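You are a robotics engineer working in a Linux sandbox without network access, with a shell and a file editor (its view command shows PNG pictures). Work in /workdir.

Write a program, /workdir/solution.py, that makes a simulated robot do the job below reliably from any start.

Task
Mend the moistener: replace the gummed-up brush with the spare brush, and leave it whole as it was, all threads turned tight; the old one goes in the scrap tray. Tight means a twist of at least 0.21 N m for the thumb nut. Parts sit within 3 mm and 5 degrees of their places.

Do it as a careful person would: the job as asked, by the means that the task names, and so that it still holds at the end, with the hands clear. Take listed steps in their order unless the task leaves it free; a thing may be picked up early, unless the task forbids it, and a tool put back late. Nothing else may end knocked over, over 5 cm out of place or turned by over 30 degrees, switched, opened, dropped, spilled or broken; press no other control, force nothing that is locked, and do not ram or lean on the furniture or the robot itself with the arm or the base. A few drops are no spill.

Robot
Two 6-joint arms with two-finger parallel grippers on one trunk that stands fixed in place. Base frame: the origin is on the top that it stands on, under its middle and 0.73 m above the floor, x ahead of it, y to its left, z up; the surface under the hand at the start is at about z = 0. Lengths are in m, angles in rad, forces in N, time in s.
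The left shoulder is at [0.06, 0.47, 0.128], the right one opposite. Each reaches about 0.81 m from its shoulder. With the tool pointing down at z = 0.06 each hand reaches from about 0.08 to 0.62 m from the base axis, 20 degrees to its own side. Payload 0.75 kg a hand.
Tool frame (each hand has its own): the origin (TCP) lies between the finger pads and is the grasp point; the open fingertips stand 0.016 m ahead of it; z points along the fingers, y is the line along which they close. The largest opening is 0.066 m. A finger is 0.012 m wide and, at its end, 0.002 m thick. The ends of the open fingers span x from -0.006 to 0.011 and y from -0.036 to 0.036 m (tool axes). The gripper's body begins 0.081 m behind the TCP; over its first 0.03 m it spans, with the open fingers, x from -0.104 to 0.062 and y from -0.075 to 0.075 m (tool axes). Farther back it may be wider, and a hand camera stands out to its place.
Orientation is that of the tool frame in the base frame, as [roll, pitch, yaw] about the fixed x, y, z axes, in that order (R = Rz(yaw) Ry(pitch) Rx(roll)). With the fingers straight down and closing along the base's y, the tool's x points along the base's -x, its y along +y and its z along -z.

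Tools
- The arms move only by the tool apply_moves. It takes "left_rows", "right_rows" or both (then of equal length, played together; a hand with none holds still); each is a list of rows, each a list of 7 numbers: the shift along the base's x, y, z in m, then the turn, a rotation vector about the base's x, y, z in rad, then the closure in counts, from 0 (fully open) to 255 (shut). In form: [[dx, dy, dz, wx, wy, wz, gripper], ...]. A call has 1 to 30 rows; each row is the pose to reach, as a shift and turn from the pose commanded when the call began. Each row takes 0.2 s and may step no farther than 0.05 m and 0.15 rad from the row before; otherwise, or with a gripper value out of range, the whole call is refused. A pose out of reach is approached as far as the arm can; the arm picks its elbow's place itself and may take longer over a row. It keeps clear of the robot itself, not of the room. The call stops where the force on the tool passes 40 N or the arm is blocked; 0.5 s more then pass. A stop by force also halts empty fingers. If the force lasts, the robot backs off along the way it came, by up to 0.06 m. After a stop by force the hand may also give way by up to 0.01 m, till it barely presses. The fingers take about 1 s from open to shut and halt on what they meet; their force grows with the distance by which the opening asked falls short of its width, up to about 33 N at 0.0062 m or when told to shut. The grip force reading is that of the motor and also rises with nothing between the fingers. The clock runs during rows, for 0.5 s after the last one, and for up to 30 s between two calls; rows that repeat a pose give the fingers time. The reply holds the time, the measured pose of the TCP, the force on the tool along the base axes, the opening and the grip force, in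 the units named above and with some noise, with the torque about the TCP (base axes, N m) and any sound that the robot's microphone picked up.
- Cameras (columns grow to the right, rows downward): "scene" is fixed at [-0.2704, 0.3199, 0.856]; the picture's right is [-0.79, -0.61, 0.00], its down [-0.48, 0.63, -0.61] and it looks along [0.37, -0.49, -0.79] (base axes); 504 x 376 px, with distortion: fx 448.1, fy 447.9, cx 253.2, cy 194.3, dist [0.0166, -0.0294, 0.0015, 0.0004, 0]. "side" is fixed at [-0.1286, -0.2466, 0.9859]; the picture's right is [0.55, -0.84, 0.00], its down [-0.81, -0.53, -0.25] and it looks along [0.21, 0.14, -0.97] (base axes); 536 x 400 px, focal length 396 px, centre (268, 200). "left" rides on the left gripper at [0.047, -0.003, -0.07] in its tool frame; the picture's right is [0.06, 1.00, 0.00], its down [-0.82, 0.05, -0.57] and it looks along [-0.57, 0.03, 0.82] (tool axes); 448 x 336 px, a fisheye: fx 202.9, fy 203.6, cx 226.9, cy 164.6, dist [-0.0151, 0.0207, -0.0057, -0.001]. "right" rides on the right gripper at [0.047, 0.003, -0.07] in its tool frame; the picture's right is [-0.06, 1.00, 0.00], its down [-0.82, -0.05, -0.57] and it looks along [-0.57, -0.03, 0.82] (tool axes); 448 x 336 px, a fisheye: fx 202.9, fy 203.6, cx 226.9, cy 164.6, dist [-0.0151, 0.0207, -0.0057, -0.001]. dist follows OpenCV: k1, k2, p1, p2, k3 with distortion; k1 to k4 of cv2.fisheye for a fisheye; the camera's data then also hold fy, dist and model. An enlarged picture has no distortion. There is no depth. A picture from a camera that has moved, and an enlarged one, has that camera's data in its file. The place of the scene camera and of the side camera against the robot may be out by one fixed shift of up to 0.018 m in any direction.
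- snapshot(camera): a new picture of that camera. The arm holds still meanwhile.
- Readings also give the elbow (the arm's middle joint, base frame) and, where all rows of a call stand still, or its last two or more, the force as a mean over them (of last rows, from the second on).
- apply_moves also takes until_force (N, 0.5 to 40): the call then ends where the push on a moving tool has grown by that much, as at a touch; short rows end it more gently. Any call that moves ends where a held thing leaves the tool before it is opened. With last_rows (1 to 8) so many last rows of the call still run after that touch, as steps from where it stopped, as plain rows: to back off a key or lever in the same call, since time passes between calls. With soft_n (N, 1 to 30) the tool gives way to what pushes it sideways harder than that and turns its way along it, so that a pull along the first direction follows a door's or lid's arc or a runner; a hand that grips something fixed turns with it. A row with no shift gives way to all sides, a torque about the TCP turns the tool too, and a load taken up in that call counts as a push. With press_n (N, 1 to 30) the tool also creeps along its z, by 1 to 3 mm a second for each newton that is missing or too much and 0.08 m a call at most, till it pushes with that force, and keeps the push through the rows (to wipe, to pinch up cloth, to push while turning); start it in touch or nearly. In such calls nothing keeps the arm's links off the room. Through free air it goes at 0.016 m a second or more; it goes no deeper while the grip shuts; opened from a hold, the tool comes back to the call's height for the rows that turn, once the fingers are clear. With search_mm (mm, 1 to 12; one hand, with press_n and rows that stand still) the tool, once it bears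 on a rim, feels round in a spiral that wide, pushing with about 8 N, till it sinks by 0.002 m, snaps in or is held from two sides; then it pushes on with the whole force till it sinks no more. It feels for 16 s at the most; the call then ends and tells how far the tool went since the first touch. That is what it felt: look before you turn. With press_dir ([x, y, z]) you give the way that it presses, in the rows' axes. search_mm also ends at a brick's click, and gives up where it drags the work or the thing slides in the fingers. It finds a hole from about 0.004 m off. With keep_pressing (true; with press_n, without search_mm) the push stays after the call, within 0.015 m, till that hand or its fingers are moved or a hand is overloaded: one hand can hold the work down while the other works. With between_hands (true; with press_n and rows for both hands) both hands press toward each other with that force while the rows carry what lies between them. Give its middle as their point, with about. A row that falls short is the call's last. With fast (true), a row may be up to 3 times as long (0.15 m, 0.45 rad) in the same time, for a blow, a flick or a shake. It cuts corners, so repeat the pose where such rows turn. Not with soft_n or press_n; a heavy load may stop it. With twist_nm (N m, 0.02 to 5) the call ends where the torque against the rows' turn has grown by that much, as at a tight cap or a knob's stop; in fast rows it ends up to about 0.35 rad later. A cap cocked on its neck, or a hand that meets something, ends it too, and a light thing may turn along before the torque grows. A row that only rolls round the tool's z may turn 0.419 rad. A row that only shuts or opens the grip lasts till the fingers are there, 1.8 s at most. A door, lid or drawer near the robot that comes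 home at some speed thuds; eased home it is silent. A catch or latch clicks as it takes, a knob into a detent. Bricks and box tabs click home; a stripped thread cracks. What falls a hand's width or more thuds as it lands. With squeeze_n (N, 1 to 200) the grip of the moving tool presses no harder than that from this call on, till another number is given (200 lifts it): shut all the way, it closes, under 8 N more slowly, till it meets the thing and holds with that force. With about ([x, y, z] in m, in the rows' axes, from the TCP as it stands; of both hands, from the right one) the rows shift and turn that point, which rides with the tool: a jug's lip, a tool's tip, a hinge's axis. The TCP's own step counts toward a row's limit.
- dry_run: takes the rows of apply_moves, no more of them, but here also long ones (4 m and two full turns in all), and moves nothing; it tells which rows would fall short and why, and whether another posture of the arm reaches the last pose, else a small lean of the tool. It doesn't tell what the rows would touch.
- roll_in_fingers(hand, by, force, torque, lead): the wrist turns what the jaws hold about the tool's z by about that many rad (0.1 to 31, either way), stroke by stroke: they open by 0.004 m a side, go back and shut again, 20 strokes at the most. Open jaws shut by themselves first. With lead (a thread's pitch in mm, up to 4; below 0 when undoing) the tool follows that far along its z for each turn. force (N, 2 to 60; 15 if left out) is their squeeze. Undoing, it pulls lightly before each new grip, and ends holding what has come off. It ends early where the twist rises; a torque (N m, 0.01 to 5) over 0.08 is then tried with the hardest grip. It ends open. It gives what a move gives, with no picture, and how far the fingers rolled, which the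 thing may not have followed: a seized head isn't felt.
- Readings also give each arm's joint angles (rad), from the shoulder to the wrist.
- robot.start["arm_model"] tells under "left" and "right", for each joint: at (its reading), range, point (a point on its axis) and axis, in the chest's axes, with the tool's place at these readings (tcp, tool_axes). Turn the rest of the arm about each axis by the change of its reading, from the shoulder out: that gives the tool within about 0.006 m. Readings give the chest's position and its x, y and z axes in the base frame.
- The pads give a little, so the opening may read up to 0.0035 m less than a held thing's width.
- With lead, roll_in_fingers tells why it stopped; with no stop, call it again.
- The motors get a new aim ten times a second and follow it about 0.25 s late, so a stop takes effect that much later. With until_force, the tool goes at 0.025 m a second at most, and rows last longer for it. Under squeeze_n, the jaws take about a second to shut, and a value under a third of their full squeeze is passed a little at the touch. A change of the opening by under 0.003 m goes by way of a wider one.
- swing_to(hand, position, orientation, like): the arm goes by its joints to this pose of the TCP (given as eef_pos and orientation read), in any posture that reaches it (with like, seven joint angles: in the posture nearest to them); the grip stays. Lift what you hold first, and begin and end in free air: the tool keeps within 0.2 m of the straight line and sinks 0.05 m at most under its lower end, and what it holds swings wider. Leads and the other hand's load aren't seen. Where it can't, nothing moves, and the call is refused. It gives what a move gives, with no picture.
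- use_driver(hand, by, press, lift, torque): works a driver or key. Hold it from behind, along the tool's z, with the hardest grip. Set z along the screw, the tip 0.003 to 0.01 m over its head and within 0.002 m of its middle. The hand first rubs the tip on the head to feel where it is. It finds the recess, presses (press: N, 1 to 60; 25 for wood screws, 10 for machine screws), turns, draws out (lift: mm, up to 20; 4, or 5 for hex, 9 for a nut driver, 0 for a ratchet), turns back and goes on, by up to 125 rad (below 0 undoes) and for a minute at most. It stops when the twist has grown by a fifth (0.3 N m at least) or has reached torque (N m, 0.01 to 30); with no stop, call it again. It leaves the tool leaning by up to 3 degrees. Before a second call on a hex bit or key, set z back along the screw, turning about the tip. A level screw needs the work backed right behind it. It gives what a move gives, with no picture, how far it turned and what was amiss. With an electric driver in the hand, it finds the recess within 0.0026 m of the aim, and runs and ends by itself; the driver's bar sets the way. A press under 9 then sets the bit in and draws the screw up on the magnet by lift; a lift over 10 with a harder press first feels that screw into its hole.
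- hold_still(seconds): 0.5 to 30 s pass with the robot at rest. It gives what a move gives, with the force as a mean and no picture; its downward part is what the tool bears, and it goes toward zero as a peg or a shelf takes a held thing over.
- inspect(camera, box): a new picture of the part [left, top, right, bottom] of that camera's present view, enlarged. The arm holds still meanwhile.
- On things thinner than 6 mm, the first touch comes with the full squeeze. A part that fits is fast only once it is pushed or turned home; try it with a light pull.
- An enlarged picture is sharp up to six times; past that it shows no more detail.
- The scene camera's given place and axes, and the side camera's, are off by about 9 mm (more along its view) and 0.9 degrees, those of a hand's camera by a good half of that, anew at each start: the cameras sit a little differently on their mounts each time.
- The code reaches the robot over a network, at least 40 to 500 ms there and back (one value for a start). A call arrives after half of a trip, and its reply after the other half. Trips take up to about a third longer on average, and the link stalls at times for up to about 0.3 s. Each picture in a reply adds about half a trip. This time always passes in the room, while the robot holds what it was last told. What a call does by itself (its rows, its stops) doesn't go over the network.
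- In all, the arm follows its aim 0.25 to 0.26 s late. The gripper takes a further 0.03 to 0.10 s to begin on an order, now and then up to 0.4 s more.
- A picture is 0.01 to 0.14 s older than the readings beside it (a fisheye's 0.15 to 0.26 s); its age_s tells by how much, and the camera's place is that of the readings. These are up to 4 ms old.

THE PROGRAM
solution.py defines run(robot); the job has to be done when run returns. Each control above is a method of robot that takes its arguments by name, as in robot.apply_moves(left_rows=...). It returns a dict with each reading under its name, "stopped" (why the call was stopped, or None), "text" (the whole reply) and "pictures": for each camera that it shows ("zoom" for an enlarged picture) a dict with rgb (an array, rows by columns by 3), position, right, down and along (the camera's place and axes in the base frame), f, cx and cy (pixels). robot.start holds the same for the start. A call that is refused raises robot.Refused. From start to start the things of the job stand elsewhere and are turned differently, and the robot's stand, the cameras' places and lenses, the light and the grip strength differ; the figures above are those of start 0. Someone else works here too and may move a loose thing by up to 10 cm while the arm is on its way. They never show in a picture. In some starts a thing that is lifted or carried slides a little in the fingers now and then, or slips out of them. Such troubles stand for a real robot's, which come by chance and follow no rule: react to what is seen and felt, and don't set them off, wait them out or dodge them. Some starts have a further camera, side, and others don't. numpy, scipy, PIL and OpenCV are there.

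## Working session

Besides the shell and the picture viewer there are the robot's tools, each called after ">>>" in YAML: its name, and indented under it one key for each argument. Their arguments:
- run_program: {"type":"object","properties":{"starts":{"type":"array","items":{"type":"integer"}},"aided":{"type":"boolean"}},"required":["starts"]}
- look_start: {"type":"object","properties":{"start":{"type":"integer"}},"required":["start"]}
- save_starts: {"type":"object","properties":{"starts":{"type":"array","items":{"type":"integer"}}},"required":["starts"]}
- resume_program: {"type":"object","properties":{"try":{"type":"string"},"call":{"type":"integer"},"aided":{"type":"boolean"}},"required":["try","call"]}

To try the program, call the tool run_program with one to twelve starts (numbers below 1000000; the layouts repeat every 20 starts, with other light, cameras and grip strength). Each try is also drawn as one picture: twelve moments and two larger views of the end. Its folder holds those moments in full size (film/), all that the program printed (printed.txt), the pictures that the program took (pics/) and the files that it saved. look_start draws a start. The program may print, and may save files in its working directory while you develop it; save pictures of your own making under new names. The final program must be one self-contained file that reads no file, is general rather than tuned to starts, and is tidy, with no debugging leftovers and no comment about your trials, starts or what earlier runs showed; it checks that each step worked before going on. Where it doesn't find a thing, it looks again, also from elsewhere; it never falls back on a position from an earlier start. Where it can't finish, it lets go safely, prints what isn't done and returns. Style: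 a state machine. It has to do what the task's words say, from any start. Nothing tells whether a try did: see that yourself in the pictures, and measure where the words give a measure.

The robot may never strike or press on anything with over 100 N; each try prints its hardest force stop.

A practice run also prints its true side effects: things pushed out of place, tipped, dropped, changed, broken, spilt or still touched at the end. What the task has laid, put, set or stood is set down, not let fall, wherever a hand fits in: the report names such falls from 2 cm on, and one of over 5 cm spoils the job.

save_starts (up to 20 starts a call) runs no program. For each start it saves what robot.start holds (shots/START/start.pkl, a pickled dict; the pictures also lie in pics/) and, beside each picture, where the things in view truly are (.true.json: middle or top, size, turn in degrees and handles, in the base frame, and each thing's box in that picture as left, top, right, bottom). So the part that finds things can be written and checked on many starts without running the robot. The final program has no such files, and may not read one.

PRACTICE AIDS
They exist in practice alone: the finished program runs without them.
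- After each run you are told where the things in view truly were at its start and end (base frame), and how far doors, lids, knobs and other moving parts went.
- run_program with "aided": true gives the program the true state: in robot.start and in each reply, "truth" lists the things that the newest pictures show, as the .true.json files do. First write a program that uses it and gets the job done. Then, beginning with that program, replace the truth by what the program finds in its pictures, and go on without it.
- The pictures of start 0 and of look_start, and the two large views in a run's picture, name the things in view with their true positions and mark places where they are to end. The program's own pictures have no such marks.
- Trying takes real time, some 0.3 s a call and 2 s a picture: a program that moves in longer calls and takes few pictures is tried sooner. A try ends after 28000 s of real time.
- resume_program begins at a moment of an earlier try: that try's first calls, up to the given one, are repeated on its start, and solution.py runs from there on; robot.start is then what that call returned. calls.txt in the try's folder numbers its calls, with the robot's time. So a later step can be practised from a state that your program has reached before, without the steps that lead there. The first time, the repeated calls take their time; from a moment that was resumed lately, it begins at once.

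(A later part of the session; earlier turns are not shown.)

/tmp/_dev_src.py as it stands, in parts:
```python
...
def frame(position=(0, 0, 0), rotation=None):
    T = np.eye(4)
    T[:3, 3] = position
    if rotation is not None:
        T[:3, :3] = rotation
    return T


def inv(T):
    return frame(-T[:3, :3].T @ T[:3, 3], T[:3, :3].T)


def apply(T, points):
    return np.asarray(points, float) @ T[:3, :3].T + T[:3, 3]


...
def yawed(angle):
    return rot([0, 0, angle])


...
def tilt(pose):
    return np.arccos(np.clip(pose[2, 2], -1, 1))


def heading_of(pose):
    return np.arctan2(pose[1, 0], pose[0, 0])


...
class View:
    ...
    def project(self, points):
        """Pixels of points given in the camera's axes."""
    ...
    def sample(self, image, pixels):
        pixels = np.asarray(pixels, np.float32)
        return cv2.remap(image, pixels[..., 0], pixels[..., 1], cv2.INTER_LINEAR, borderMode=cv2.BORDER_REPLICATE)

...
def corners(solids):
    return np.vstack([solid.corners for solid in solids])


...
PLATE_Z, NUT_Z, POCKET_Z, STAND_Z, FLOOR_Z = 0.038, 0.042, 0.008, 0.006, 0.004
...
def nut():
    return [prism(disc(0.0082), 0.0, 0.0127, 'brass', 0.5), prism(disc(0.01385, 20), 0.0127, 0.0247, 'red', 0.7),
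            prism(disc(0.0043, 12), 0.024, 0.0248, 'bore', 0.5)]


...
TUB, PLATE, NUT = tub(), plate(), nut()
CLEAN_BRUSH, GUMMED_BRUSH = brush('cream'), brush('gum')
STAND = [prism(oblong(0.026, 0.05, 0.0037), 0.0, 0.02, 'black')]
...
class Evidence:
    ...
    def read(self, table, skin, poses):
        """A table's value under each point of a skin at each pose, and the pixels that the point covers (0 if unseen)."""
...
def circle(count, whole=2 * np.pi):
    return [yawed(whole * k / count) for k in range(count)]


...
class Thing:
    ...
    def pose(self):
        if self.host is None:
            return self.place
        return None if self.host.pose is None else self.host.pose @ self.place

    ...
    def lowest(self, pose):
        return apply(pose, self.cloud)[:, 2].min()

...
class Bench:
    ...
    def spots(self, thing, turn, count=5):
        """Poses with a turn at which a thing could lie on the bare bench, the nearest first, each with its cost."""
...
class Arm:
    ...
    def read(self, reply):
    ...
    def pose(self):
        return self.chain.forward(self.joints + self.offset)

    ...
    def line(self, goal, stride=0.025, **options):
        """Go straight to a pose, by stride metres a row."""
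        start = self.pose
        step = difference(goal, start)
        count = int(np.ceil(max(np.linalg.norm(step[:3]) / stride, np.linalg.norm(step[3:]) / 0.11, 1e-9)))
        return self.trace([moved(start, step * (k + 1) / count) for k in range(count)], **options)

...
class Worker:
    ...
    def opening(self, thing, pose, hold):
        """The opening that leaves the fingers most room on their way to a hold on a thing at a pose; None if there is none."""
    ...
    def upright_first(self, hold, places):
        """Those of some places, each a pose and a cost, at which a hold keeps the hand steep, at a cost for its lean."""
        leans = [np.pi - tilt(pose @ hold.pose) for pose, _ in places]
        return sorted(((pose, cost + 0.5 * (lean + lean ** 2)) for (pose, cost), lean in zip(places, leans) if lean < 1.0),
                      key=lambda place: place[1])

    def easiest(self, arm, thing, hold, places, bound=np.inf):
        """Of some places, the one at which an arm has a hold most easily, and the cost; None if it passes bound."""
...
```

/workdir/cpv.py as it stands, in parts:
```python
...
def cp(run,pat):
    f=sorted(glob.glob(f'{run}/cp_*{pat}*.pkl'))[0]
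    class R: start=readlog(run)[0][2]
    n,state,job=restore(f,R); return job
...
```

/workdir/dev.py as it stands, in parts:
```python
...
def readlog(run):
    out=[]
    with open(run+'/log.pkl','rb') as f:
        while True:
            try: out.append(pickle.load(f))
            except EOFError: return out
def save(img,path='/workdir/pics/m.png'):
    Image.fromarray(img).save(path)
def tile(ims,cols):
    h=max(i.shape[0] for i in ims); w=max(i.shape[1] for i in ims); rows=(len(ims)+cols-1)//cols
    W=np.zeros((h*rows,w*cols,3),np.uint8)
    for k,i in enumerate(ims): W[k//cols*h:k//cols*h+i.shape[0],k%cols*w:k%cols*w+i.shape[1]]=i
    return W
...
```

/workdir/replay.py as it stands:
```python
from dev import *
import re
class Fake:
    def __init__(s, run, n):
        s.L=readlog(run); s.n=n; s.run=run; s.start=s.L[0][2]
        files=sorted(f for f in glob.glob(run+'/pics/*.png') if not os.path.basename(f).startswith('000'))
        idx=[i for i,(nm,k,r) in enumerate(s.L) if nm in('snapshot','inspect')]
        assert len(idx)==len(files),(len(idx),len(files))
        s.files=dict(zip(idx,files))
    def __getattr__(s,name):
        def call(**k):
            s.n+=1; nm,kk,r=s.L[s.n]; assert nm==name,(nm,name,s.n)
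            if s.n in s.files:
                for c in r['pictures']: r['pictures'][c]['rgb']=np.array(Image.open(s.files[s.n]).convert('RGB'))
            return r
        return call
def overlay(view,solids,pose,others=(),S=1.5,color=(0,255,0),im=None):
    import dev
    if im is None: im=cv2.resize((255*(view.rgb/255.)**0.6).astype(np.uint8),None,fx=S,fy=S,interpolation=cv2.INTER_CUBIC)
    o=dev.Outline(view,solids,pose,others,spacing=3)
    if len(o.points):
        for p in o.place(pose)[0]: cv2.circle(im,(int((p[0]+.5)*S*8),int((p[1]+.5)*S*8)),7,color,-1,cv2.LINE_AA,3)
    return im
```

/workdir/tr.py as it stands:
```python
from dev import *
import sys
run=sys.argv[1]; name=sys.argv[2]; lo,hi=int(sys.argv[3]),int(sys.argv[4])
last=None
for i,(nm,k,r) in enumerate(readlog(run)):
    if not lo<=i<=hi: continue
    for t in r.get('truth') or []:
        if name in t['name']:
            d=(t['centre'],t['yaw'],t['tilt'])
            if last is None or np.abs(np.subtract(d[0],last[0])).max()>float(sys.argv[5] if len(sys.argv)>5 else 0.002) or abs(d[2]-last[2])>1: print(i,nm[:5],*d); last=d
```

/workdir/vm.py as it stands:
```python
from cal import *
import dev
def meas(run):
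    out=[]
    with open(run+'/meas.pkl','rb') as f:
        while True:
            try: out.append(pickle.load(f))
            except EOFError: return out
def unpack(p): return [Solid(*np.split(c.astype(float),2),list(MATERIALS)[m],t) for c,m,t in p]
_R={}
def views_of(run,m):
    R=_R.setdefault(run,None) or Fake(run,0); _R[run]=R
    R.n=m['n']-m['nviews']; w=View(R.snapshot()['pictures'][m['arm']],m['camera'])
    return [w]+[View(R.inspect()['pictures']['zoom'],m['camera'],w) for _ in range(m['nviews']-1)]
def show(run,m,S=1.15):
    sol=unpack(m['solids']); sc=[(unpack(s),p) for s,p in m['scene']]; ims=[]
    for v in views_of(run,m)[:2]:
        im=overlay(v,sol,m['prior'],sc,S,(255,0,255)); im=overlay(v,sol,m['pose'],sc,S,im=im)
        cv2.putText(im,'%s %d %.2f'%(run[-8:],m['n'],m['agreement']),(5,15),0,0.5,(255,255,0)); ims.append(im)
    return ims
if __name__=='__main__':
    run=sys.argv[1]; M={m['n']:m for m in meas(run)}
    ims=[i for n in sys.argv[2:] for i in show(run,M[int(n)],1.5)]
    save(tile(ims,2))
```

View /workdir/pics/m.png

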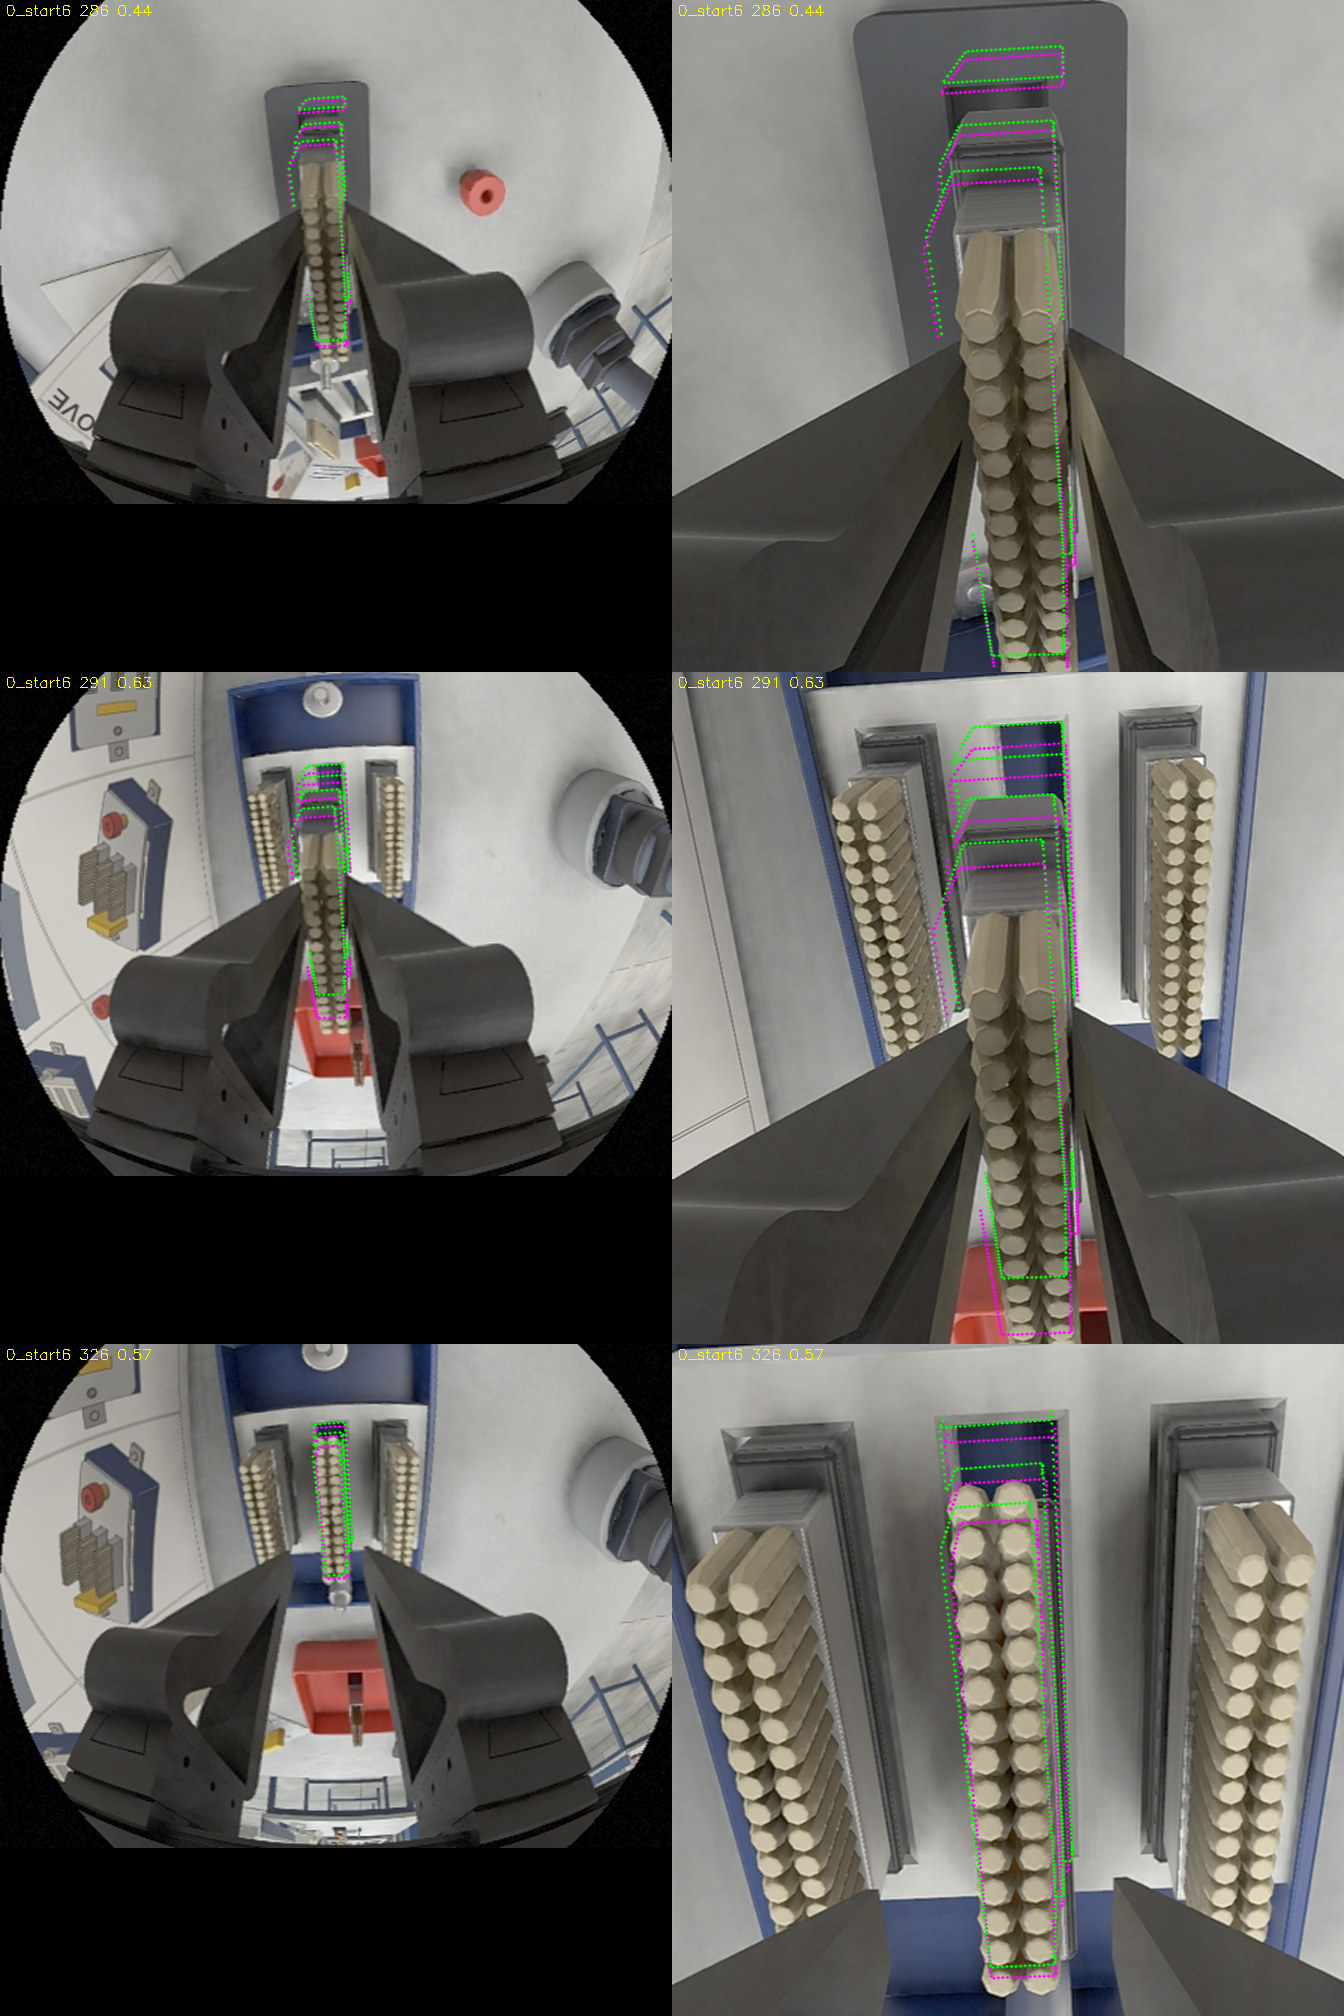

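```bash
cd /workdir && for s in 1 10 8; do echo == $s; grep -A8 INJECT runs/020_start$s/trace.txt | cut -c1-330; done; python3 tr.py runs/020_start1 nut 128 150;  python3 tr.py runs/020_start10 nut 405 420; python3 tr.py runs/020_start8 spare 249 265; ls runs/020_start{1,10,8}/cp*park* | tail -30 | tr '\n' ' '
```

```text
== 1
129 INJECT ('nut', 'park', 0.6)
131 == search_nut real 399 cpu 46
138 candidate thumb nut 0.636 [ 0.048 -0.122 -0.035] -3.12 3.09
143 confirm thumb nut 0.689 [ 0.068 -0.121  0.011] 2.69 3.1 [(np.float64(0.6), np.float64(3.08)), (np.float64(0.3), np.float64(1.59)), (np.float64(0.32), np.float64(1.62)), (np.float64(0.26), np.float64(1.53)), (1.01, np.float64(3.1)), (np.float64(0.28), np.float64(1.61)), (np.float64(0.28), np.float64(1.63)), (np.float64(0.67),
143      truth [0.065, -0.124, 0.013] 144 180
143 == park_nut real 461 cpu 66
143 == park_nut real 462 cpu 66
143 == park_nut real 462 cpu 66
143 == park_nut real 462 cpu 66
== 10
406 INJECT ('nut', 'seat', 1.0)
408 == search_nut real 1011 cpu 110
411 candidate thumb nut 0.59 [ 0.241 -0.243  0.002] -3.14 3.13
415 confirm thumb nut 0.674 [ 0.238 -0.24   0.012] -3.13 3.1 [(np.float64(0.96), np.float64(3.1)), (np.float64(0.52), np.float64(1.62)), (np.float64(0.4), np.float64(1.62)), (np.float64(0.42), np.float64(1.58)), (np.float64(0.95), np.float64(3.11)), (np.float64(0.5), np.float64(1.58)), (np.float64(0.42), np.float64(2.12)), (np.f
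415      truth [0.235, -0.237, 0.013] 18 180
415 == park_nut real 1051 cpu 127
415 == park_nut real 1051 cpu 127
415 == park_nut real 1051 cpu 127
415 == park_nut real 1051 cpu 127
== 8
250 INJECT ('spare', 'seat', 1.0)
252 == search_spare real 605 cpu 69
256 candidate spare brush 0.762 [ 0.3   -0.033  0.061] 0.00477 0.521
260 confirm spare brush 0.577 [ 0.286 -0.027  0.016] -0.0365 0.522 [(0.63, np.float64(0.75)), (0.84, np.float64(0.52)), (0.68, np.float64(0.42)), (np.float64(0.29), np.float64(1.16)), (np.float64(0.83), np.float64(0.46)), (np.float64(0.59), np.float64(0.64)), (0.43, np.float64(1.58)), (np.float64(0.3), np.float64(1.58))]
260      truth [0.305, -0.027, 0.063] -94 31
260 == park_spare real 655 cpu 85
260 == park_spare real 656 cpu 85
260 == park_spare real 657 cpu 86
260 == park_spare real 658 cpu 87
128 apply [0.244, -0.128, 0.083] 63.0 3
129 apply [0.223, -0.13, 0.072] 22.0 2
130 apply [0.071, -0.125, 0.017] 150.0 159
131 apply [0.065, -0.124, 0.013] 144.0 180
405 inspe [0.115, -0.256, 0.039] -74.0 0
406 apply [0.193, -0.178, 0.118] 4.0 1
407 apply [0.23, -0.237, 0.014] 8.0 177
408 apply [0.235, -0.237, 0.013] 18.0 180
249 inspe [0.142, -0.183, 0.085] -87.0 1
250 apply [0.289, -0.052, 0.129] -90.0 1
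251 apply [0.305, -0.027, 0.063] -94.0 31
runs/020_start1/cp_0127_park_nut.pkl runs/020_start1/cp_0143_park_nut.pkl runs/020_start10/cp_0118_park_nut.pkl runs/020_start10/cp_0132_park_plate.pkl runs/020_start10/cp_0415_park_nut.pkl runs/020_start8/cp_0117_park_nut.pkl runs/020_start8/cp_0132_park_plate.pkl runs/020_start8/cp_0260_park_spare.pkl 
```

```bash
cd /workdir && cat runs/020_start2/printed.txt runs/020_start3/printed.txt runs/020_start5/printed.txt runs/020_start9/printed.txt runs/020_start0/printed.txt| cut -c1-200; cat cal.py | head -50; cat smoke.py
```

```text
INJECT ('plate', 'park', 0.0) at call 155 [0.248 0.109 0.125]
The keeper plate slipped from the fingers.
The keeper plate slipped from the fingers.
Setback in search: the left hand met something on its way.
The moistener is mended.
calls 604 real 1314 {('park', 'keeper plate'): 2, ('search', 'keeper plate'): 3, ('seat', 'keeper plate'): 2}
Setback in search: the brush stand is not to be seen.
INJECT ('plate', 'park', 0.35) at call 204 [0.245 0.149 0.131]
The keeper plate slipped from the fingers.
The moistener is mended.
calls 574 real 1348 {('search', 'brush stand'): 2, ('park', 'keeper plate'): 2}
INJECT ('old', 'scrap', 0.5) at call 202 [0.237 0.141 0.156]
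The gummed-up brush slipped from the fingers.
Setback in scrap: the gummed-up brush is not where it was.
Setback in seat: the spare brush does not go in.
The moistener is mended.
calls 889 real 1827 {('scrap', 'gummed-up brush'): 3, ('search', 'gummed-up brush'): 2, ('seat', 'spare brush'): 2}
INJECT ('plate', 'seat', 0.7) at call 325 [ 0.217 -0.138  0.12 ]
Setback in seat: the right hand fell short of its goal.
The moistener is mended.
calls 552 real 1141 {('park', 'keeper plate'): 2, ('seat', 'keeper plate'): 2}
INJECT ('nut', 'park', 0.0) at call 111 [ 0.181 -0.127  0.111]
The thumb nut slipped from the fingers.
Setback in undo_nut: the thumb nut does not come off.
The moistener is mended.
calls 534 real 1237 {('undo_nut', 'thumb nut'): 3, ('park', 'thumb nut'): 2}
from dev import *
load_src('geom','vision','fit','models','find','world','arm','job')
from dev import *
import dev
from replay import overlay
def trace(*a): print(*a)
dev.trace=trace
def pictures(run):
    L=readlog(run)
    files=sorted((f for f in glob.glob(run+'/pics/*.png') if not os.path.basename(f).startswith('000')),key=lambda f:int(os.path.basename(f).split('_')[0]))
    idx=[i for i,(nm,k,r) in enumerate(L) if nm in('snapshot','inspect')]
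    assert len(idx)==len(files),(len(idx),len(files))
    return L,dict(zip(idx,files))
class Fake:
    def __init__(s,run,n):
        s.L,s.files=pictures(run); s.n=n; s.start=s.L[0][2]
    def __getattr__(s,name):
        def call(**k):
            s.n+=1; nm,kk,r=s.L[s.n]; assert nm==name,(nm,name,s.n)
            for c in r['pictures']: r['pictures'][c]['rgb']=np.array(Image.open(s.files[s.n]).convert('RGB'))
            return r
        return call
if __name__=='__main__':
    ims=[]
    for run in sys.argv[1:]:
        R=Fake(run,0)
        snaps=[i for i,(nm,k,r) in enumerate(R.L) if nm=='inspect'][:3]
        for i in snaps:
            name=R.L[i][1]['camera']; arm=Arm(R,name); arm.read([r for _,_,r in R.L[:i] if name+"_orientation" in r][-1]); R.n=i-2
            dev.GOOD_FIT=0; given=inv(arm.mount); arm.calibrate(); R.n=i-2
            w=arm.snapshot(); z=View(R.inspect()['pictures']['zoom'],arm.camera,w)
            ims.append(overlay(z,FINGERTIPS,inv(arm.mount),S=1.15))
    save(tile(ims,3))
# replays the pictures of an earlier run into solution.py until its calls differ in kind
import sys,os,runpy,pickle,glob,numpy as np
from PIL import Image
sys.path.insert(0,'/workdir')
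from dev import readlog
run=os.path.abspath(sys.argv[1]); L=readlog(run)
files=sorted((f for f in glob.glob(run+'/pics/*.png') if not os.path.basename(f).startswith('000')),key=lambda f:int(os.path.basename(f).split('_')[0]))
files=dict(zip([i for i,x in enumerate(L) if x[0] in('snapshot','inspect')],files))
class Done(BaseException): pass
class R:
    start=L[0][2]; n=0
    class Refused(Exception): pass
    def __getattr__(s,name):
        def call(**k):
            j=R.n+1
            if name=='apply_moves' and L[j][0]!=name: return L[max(i for i in range(j) if L[i][0]==name)][2]
            while L[j][0]!=name: j+=1
            R.n=j; r=L[j][2]
            if j>int(sys.argv[2]): raise Done()
            if j in files:
                for c in r['pictures']: r['pictures'][c]['rgb']=np.array(Image.open(files[j]).convert('RGB'))
            return r
        return call
os.makedirs('/tmp/smoke',exist_ok=True); os.chdir('/tmp/smoke')
try: runpy.run_path('/workdir/solution.py')['run'](R())
except Done: print('ok to',R.n)
```

```bash
cd /workdir && cat > t9.py <<'E'
from cpv import *
job=cp('runs/020_start10','0415'); b=job.bench; nut=b.nut
print(nut.pose, nut.lowest(nut.pose))
for i,h in enumerate(nut.holds):
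    for arm in job.arms:
        starts=[(nut.pose@t,0.0) for t in nut.twins]
        up=job.upright_first(h,starts)
        print(i,arm.name,len(up),[job.opening(nut,p,h) for p,_ in up[:4]], job.easiest(arm,nut,h,starts)[1])
for rest in nut.rests:
  for h in nut.holds[-2:]:
    places=[(p,c) for yaw in circle(8) for p,c in b.spots(nut,yaw@rest)]
    up=job.upright_first(h,places); print(len(places),len(up),[job.opening(nut,p,h) for p,_ in up[:4]],[round(np.pi-tilt(p@h.pose),2) for p,_ in places[:1]])
E
python3 t9.py
```

```text
[[-0.9993 -0.0093 -0.0372  0.2387]
 [-0.0089  0.9999 -0.0088 -0.2397]
 [ 0.0373 -0.0084 -0.9993  0.0244]
 [ 0.      0.      0.      1.    ]] -0.00082842378983514
0 left 0 [] inf
0 right 0 [] inf
1 left 0 [] inf
1 right 0 [] inf
2 left 0 [] inf
2 right 0 [] inf
3 left 0 [] inf
3 right 0 [] inf
4 left 0 [] inf
4 right 0 [] inf
5 left 24 [0.0452, None, 0.0452, None] inf
5 right 24 [0.0452, None, 0.0452, None] 2.3346805368124808
6 left 24 [0.0452, None, 0.0452, None] inf
6 right 24 [0.0452, None, 0.0452, None] 1.942675759558758
40 0 [] [np.float64(2.27)]
40 0 [] [np.float64(2.36)]
40 0 [] [np.float64(2.44)]
40 0 [] [np.float64(2.36)]
40 40 [0.0372, None, 0.0452, None] [np.float64(0.87)]
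40 40 [0.0452, 0.0452, 0.0452, None] [np.float64(0.79)]
```

```bash
cd /workdir && cat > hv.py <<'E'
# held/loose measurements against truth, in the moistener's frame
from vm import *
NAMES={'spare brush':'spare brush','keeper plate':'keeper plate','thumb nut':'thumb nut','gummed-up brush':'gummed-up brush'}
BODY={'spare brush':CLEAN_BRUSH,'keeper plate':PLATE,'thumb nut':NUT,'gummed-up brush':GUMMED_BRUSH}
def cases(run,want=lambda m:True):
    L=readlog(run); tub=[t for t in L[0][2]['truth'] if t['name']=='moistener'] or [t for x in L for t in x[2].get('truth') or [] if t['name']=='moistener']
    tub=tub[0]
    for m in meas(run):
        name=m['things'][0]
        if name not in BODY or m['span']==-1 or not want(m): continue
        ts=[t for i in range(m['n']-m['nviews']+1,m['n']+1) for t in L[i][2].get('truth') or [] if t['name']==name]
        if not ts or len(m['scene'])<2: continue
        # body pose in the guess frame
        a=corners(BODY[name]); b=np.vstack([c for c,_,_ in m['solids']])[:len(a)].astype(float)
        R=Rotation.align_vectors(b-b.mean(0),a-a.mean(0))[0].as_matrix(); m['body']=frame(b.mean(0)-R@a.mean(0),R)
        m['tub']=m['scene'][1][1]; m['true']=ts[0]; m['tubtrue']=tub; m['run']=run
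        yield m
def err(m,pose):
    name=m['things'][0]; P=inv(m['tub'])@pose@m['body']; c=corners(BODY[name]); mid=(c.min(0)+c.max(0))/2
    tt=m['tubtrue']; H=heading_of(m['camera']@m['tub'])
    yaw=np.radians(tt['yaw']); yaw+=np.pi/2*np.round((H-yaw)/(np.pi/2))
    true=yawed(-yaw)@(np.array(m['true']['centre'])-[*tt['centre'][:2],0])
    return np.r_[(apply(P,mid)-true)*1000,np.degrees(tilt(P))-m['true']['tilt']]
if __name__=='__main__':
    E={}
    for run in sorted(glob.glob('runs/01[678]_*')+glob.glob('runs/020_*')):
        try: cs=list(cases(run,lambda m:m['state']=='seat'))
        except Exception as e: print(run,e); continue
        for m in cs:
            if np.linalg.norm(np.subtract(m['true']['centre'],m['tubtrue']['centre'])[:2])<0.085:
                E.setdefault((m['things'][0],m['held']),[]).append((run,m['n'],m['agreement'],err(m,m['pose'])))
    for k,v in E.items():
        e=np.array([x[3] for x in v]); med=np.median(e,0); print(k,len(v),'median',med.round(1),'p90',np.percentile(abs(e-med),90,axis=0).round(1),'agr',np.percentile([x[2] for x in v],[5,25,50,75]).round(2))
        bad=[x for x in v if abs(x[3]-med)[:3].max()>3 and '020_start6' not in x[0]]
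        print('   bad',len(bad),[(x[0][5:],x[1],round(x[2],2),(x[3]-med).round(0).tolist()) for x in bad[:14]])
E
python3 hv.py 2>&1 | cut -c1-1200
```

```text
runs/016_start0 list index out of range
runs/016_start15 list index out of range
runs/016_start4 list index out of range
runs/017_start1 list index out of range
runs/017_start14 list index out of range
runs/017_start15 list index out of range
runs/017_start2 list index out of range
runs/017_start6 list index out of range
runs/017_start7 list index out of range
runs/018_start10 list index out of range
runs/018_start11 list index out of range
runs/018_start12 list index out of range
runs/018_start13 list index out of range
runs/018_start16 list index out of range
runs/018_start17 list index out of range
runs/018_start18 list index out of range
runs/018_start19 list index out of range
runs/018_start3 list index out of range
runs/018_start5 list index out of range
runs/018_start8 list index out of range
runs/018_start9 list index out of range
runs/020_start0 list index out of range
runs/020_start1 list index out of range
runs/020_start10 list index out of range
runs/020_start11 list index out of range
runs/020_start2 list index out of range
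runs/020_start3 list index out of range
runs/020_start4 list index out of range
runs/020_start5 list index out of range
runs/020_start6 list index out of range
runs/020_start7 list index out of range
runs/020_start8 list index out of range
runs/020_start9 list index out of range
```

```bash
cd /workdir && python3 -c "
from dev import *
L=readlog('runs/018_start3')
for t in L[0][2]['truth']: print({k:v for k,v in t.items() if k!='box'})
" | cut -c1-220
```

```text
{'name': 'clean brush', 'centre': [0.208, 0.0, 0.044], 'size': [0.072, 0.016, 0.072], 'yaw': -90.0, 'tilt': 0, 'foot_top_z': [0.008, 0.08]}
{'name': 'spare brush', 'centre': [0.296, -0.219, 0.042], 'size': [0.072, 0.016, 0.072], 'yaw': -89.0, 'tilt': 0, 'foot_top_z': [0.006, 0.078]}
{'name': 'clean brush', 'centre': [0.272, 0.0, 0.044], 'size': [0.072, 0.016, 0.072], 'yaw': -90.0, 'tilt': 0, 'foot_top_z': [0.008, 0.08]}
{'name': 'keeper plate', 'centre': [0.24, 0.0, 0.056], 'size': [0.184, 0.1, 0.036], 'yaw': -90.0, 'tilt': 0, 'foot_top_z': [0.038, 0.074]}
{'name': 'thumb nut', 'centre': [0.24, -0.076, 0.055], 'size': [0.028, 0.028, 0.025], 'yaw': -90.0, 'tilt': 0, 'foot_top_z': [0.042, 0.067]}
{'name': 'gummed-up brush', 'centre': [0.24, 0.0, 0.044], 'size': [0.072, 0.016, 0.072], 'yaw': -90.0, 'tilt': 0, 'foot_top_z': [0.008, 0.08]}
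{'name': 'wet scrap', 'top': [0.23, 0.24, 0.004], 'size': [0.144, 0.114], 'yaw': -90.0}
{'name': 'leaflet', 'centre': [0.485, -0.096, 0.133], 'size': [0.42, 0.193, 0.265], 'yaw': -79.0, 'tilt': 0, 'foot_top_z': [0.0, 0.265]}
{'name': 'brush stand', 'centre': [0.296, -0.219, 0.01], 'size': [0.1, 0.052, 0.02], 'yaw': -89.0, 'tilt': 0, 'foot_top_z': [0.0, 0.02]}
{'name': 'scrap tray', 'centre': [0.23, 0.24, 0.02], 'size': [0.15, 0.12, 0.04], 'yaw': -90.0, 'tilt': 0, 'foot_top_z': [0.0, 0.04]}
```

```bash
cd /workdir && python3 - <<'E'
s=open('hv.py').read()
a=s.index("    L=readlog(run); tub="); b=s.index("    for m in meas(run):")
s=s[:a]+"""    L=readlog(run); tub=[dict(centre=np.mean([t['centre'] for t in c],0).tolist(),yaw=c[0]['yaw']) for c in ([t for t in x[2].get('truth') or [] if t['name']=='clean brush'] for x in L) if len(c)==2][0]
"""+s[b:]
open('hv.py','w').write(s)
E
python3 hv.py 2>&1 | cut -c1-1200
```

```text
runs/016_start15 [Errno 2] No such file or directory: 'runs/016_start15/meas.pkl'
('spare brush', True) 135 median [-0.3  0.5 -3.8 -0.2] p90 [1.5 5.  5.6 2.4] agr [0.6  0.67 0.72 0.76]
   bad 38 [('017_start2', 268, 0.7, [-0.0, 5.0, 1.0, -1.0]), ('017_start2', 278, 0.74, [0.0, 5.0, -1.0, -1.0]), ('017_start6', 259, 0.64, [0.0, 0.0, 5.0, 1.0]), ('017_start6', 275, 0.71, [-0.0, -1.0, 5.0, 2.0]), ('017_start6', 288, 0.74, [-0.0, -0.0, 4.0, 2.0]), ('017_start7', 280, 0.73, [-0.0, 1.0, -3.0, -4.0]), ('018_start10', 272, 0.79, [-0.0, -1.0, -4.0, -0.0]), ('018_start10', 291, 0.79, [0.0, -1.0, -3.0, -0.0]), ('018_start10', 321, 0.76, [0.0, -1.0, -3.0, -0.0]), ('018_start18', 260, 0.76, [-0.0, -1.0, 5.0, 1.0]), ('018_start3', 252, 0.64, [-0.0, 0.0, -6.0, 1.0]), ('018_start3', 268, 0.62, [0.0, 0.0, -7.0, 3.0]), ('018_start3', 281, 0.58, [0.0, -0.0, -5.0, -2.0]),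 ('018_start5', 286, 0.62, [-1.0, -4.0, 2.0, -1.0])]
('spare brush', False) 30 median [-0.   0.  -1.5  0.5] p90 [0.9 2.  2.7 2. ] agr [0.55 0.69 0.72 0.77]
   bad 2 [('017_start15', 383, 0.53, [-2.0, -2.0, -4.0, -7.0]), ('020_start5', 656, 0.74, [1.0, -4.0, -2.0, -6.0])]
('keeper plate', True) 238 median [ 0.3  0.3 -0.7 -0.1] p90 [1.6 1.4 2.7 0.9] agr [0.69 0.76 0.79 0.81]
   bad 5 [('018_start18', 374, 0.76, [-3.0, -1.0, 0.0, -1.0]), ('018_start18', 389, 0.84, [-4.0, -1.0, -0.0, -0.0]), ('018_start18', 397, 0.81, [-4.0, -1.0, -1.0, -1.0]), ('020_start10', 361, 0.89, [-0.0, -3.0, -2.0, 1.0]), ('020_start11', 342, 0.84, [-1.0, -1.0, 4.0, -0.0])]
('keeper plate', False) 29 median [ 0.   0.4 -1.4  0.4] p90 [0.8 1.  0.9 0.4] agr [0.69 0.82 0.85 0.88]
   bad 1 [('020_start10', 367, 0.18, [1.0, 2.0, -28.0, -8.0])]
('thumb nut', True) 90 median [ 0.6  0.6 -1.8 -0.5] p90 [1.6 1.2 1.3 1.4] agr [0.74 0.77 0.79 0.8 ]
   bad 0 []
('thumb nut', False) 28 median [ 0.1  0.4 -1.9  0.6] p90 [1.  0.7 1.2 0.3] agr [0.72 0.75 0.76 0.76]
   bad 0 []
```

```bash
cd /workdir && cat > rect.py <<'E'
from vm import *
def rectify(v,pose,origin,ax,ay,half,S=12000):
    gx,gy=np.meshgrid(np.arange(-half[0],half[0],1/S),np.arange(half[1],-half[1],-1/S))
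    P=np.array(origin)+gx[...,None]*np.array(ax)+gy[...,None]*np.array(ay)
    im=v.sample(v.rgb,v.project(apply(pose,P))).copy()
    for k in range(-60,61,5):
        x=int((k/1000+half[0])*S); y=int((half[1]-k/1000)*S)
        cv2.line(im,(x,0),(x,10),(0,255,0)); cv2.putText(im,str(k),(x-8,22),0,0.35,(0,255,0))
        cv2.line(im,(0,y),(10,y),(0,255,0)); cv2.putText(im,str(k),(12,y+4),0,0.35,(0,255,0))
    return im
def body_of(m,solids):
    a=corners(solids); b=np.vstack([c for c,_,_ in m['solids']])[:len(a)].astype(float)
    R=Rotation.align_vectors(b-b.mean(0),a-a.mean(0))[0].as_matrix(); return frame(b.mean(0)-R@a.mean(0),R)
if __name__=='__main__':
    ims=[]
    for run in ['runs/018_start3','runs/018_start10']:
        M=[m for m in meas(run) if m['things'][0]=='moistener' and m['state']=='scrap']
        m=M[-1]; print(m['n'],m['agreement']); v=views_of(run,m)[1]; P=m['pose']@body_of(m,TUB); print(inv(P)[:3,3])
        ims.append(rectify(v,P,[0,0,0.08],[0,1,0],[-1,0,0],(0.045,0.045),7000))
    save(tile(ims,2))
E
python3 rect.py
```

```text
178 0.7872289321848788
[-0.0039  0.0482  0.1677]
183 0.8276003234634394
[-0.0098  0.0707  0.1585]
```

View /workdir/pics/m.png

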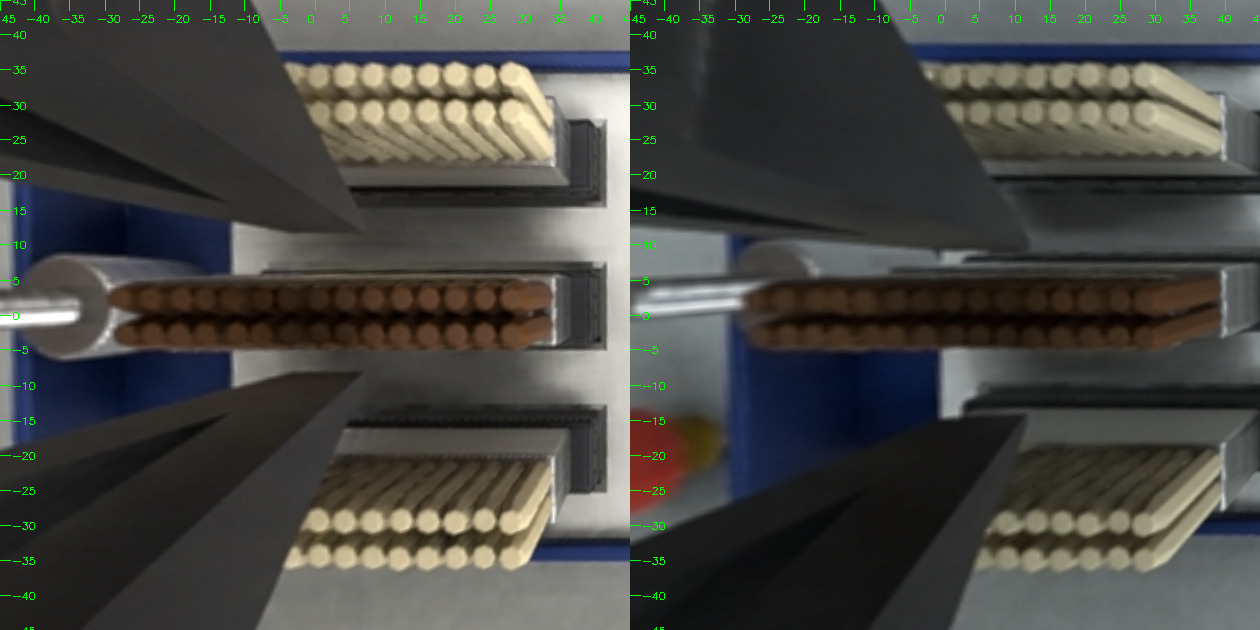

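```bash
cd /workdir && cat > t10.py <<'E'
from rect import *
best=[]
for run in sorted(glob.glob('runs/018_*')+glob.glob('runs/020_*')):
    for m in meas(run):
        if m['things'][0]=='brush stand' and m['span']!=-1 and m['agreement']>0.6:
            P=m['pose']@body_of(m,STAND)@frame([0,0,STAND_Z]); best.append((abs(inv(P)[0,3]),run,m,P))
        if m['things'][0] in('spare brush','gummed-up brush') and not m['held'] and m['span']!=-1 and m['agreement']>0.6:
            P=m['pose']@body_of(m,CLEAN_BRUSH); best.append((abs(inv(P)[0,3]),run,m,P))
best.sort(key=lambda b:-b[0]); ims=[]
for d,run,m,P in best[:2]:
    print(run,m['n'],m['things'],inv(P)[:3,3]); v=views_of(run,m)[1]
    ims.append(rectify(v,P,[np.sign(inv(P)[0,3])*0.0065,0,0.035],[0,1,0],[0,0,1],(0.045,0.045),7000))
for run,n in (('runs/018_start3',268),('runs/018_start10',291)):
    m=[m for m in meas(run) if m['n']==n][0]; ims.append(show(run,m,1.4)[1])
save(tile(ims,2))
E
python3 t10.py
```

```text
runs/020_start4 265 ['gummed-up brush'] [ 0.0174 -0.0104  0.1952]
runs/020_start6 265 ['spare brush'] [-0.0107 -0.0493  0.2038]
```

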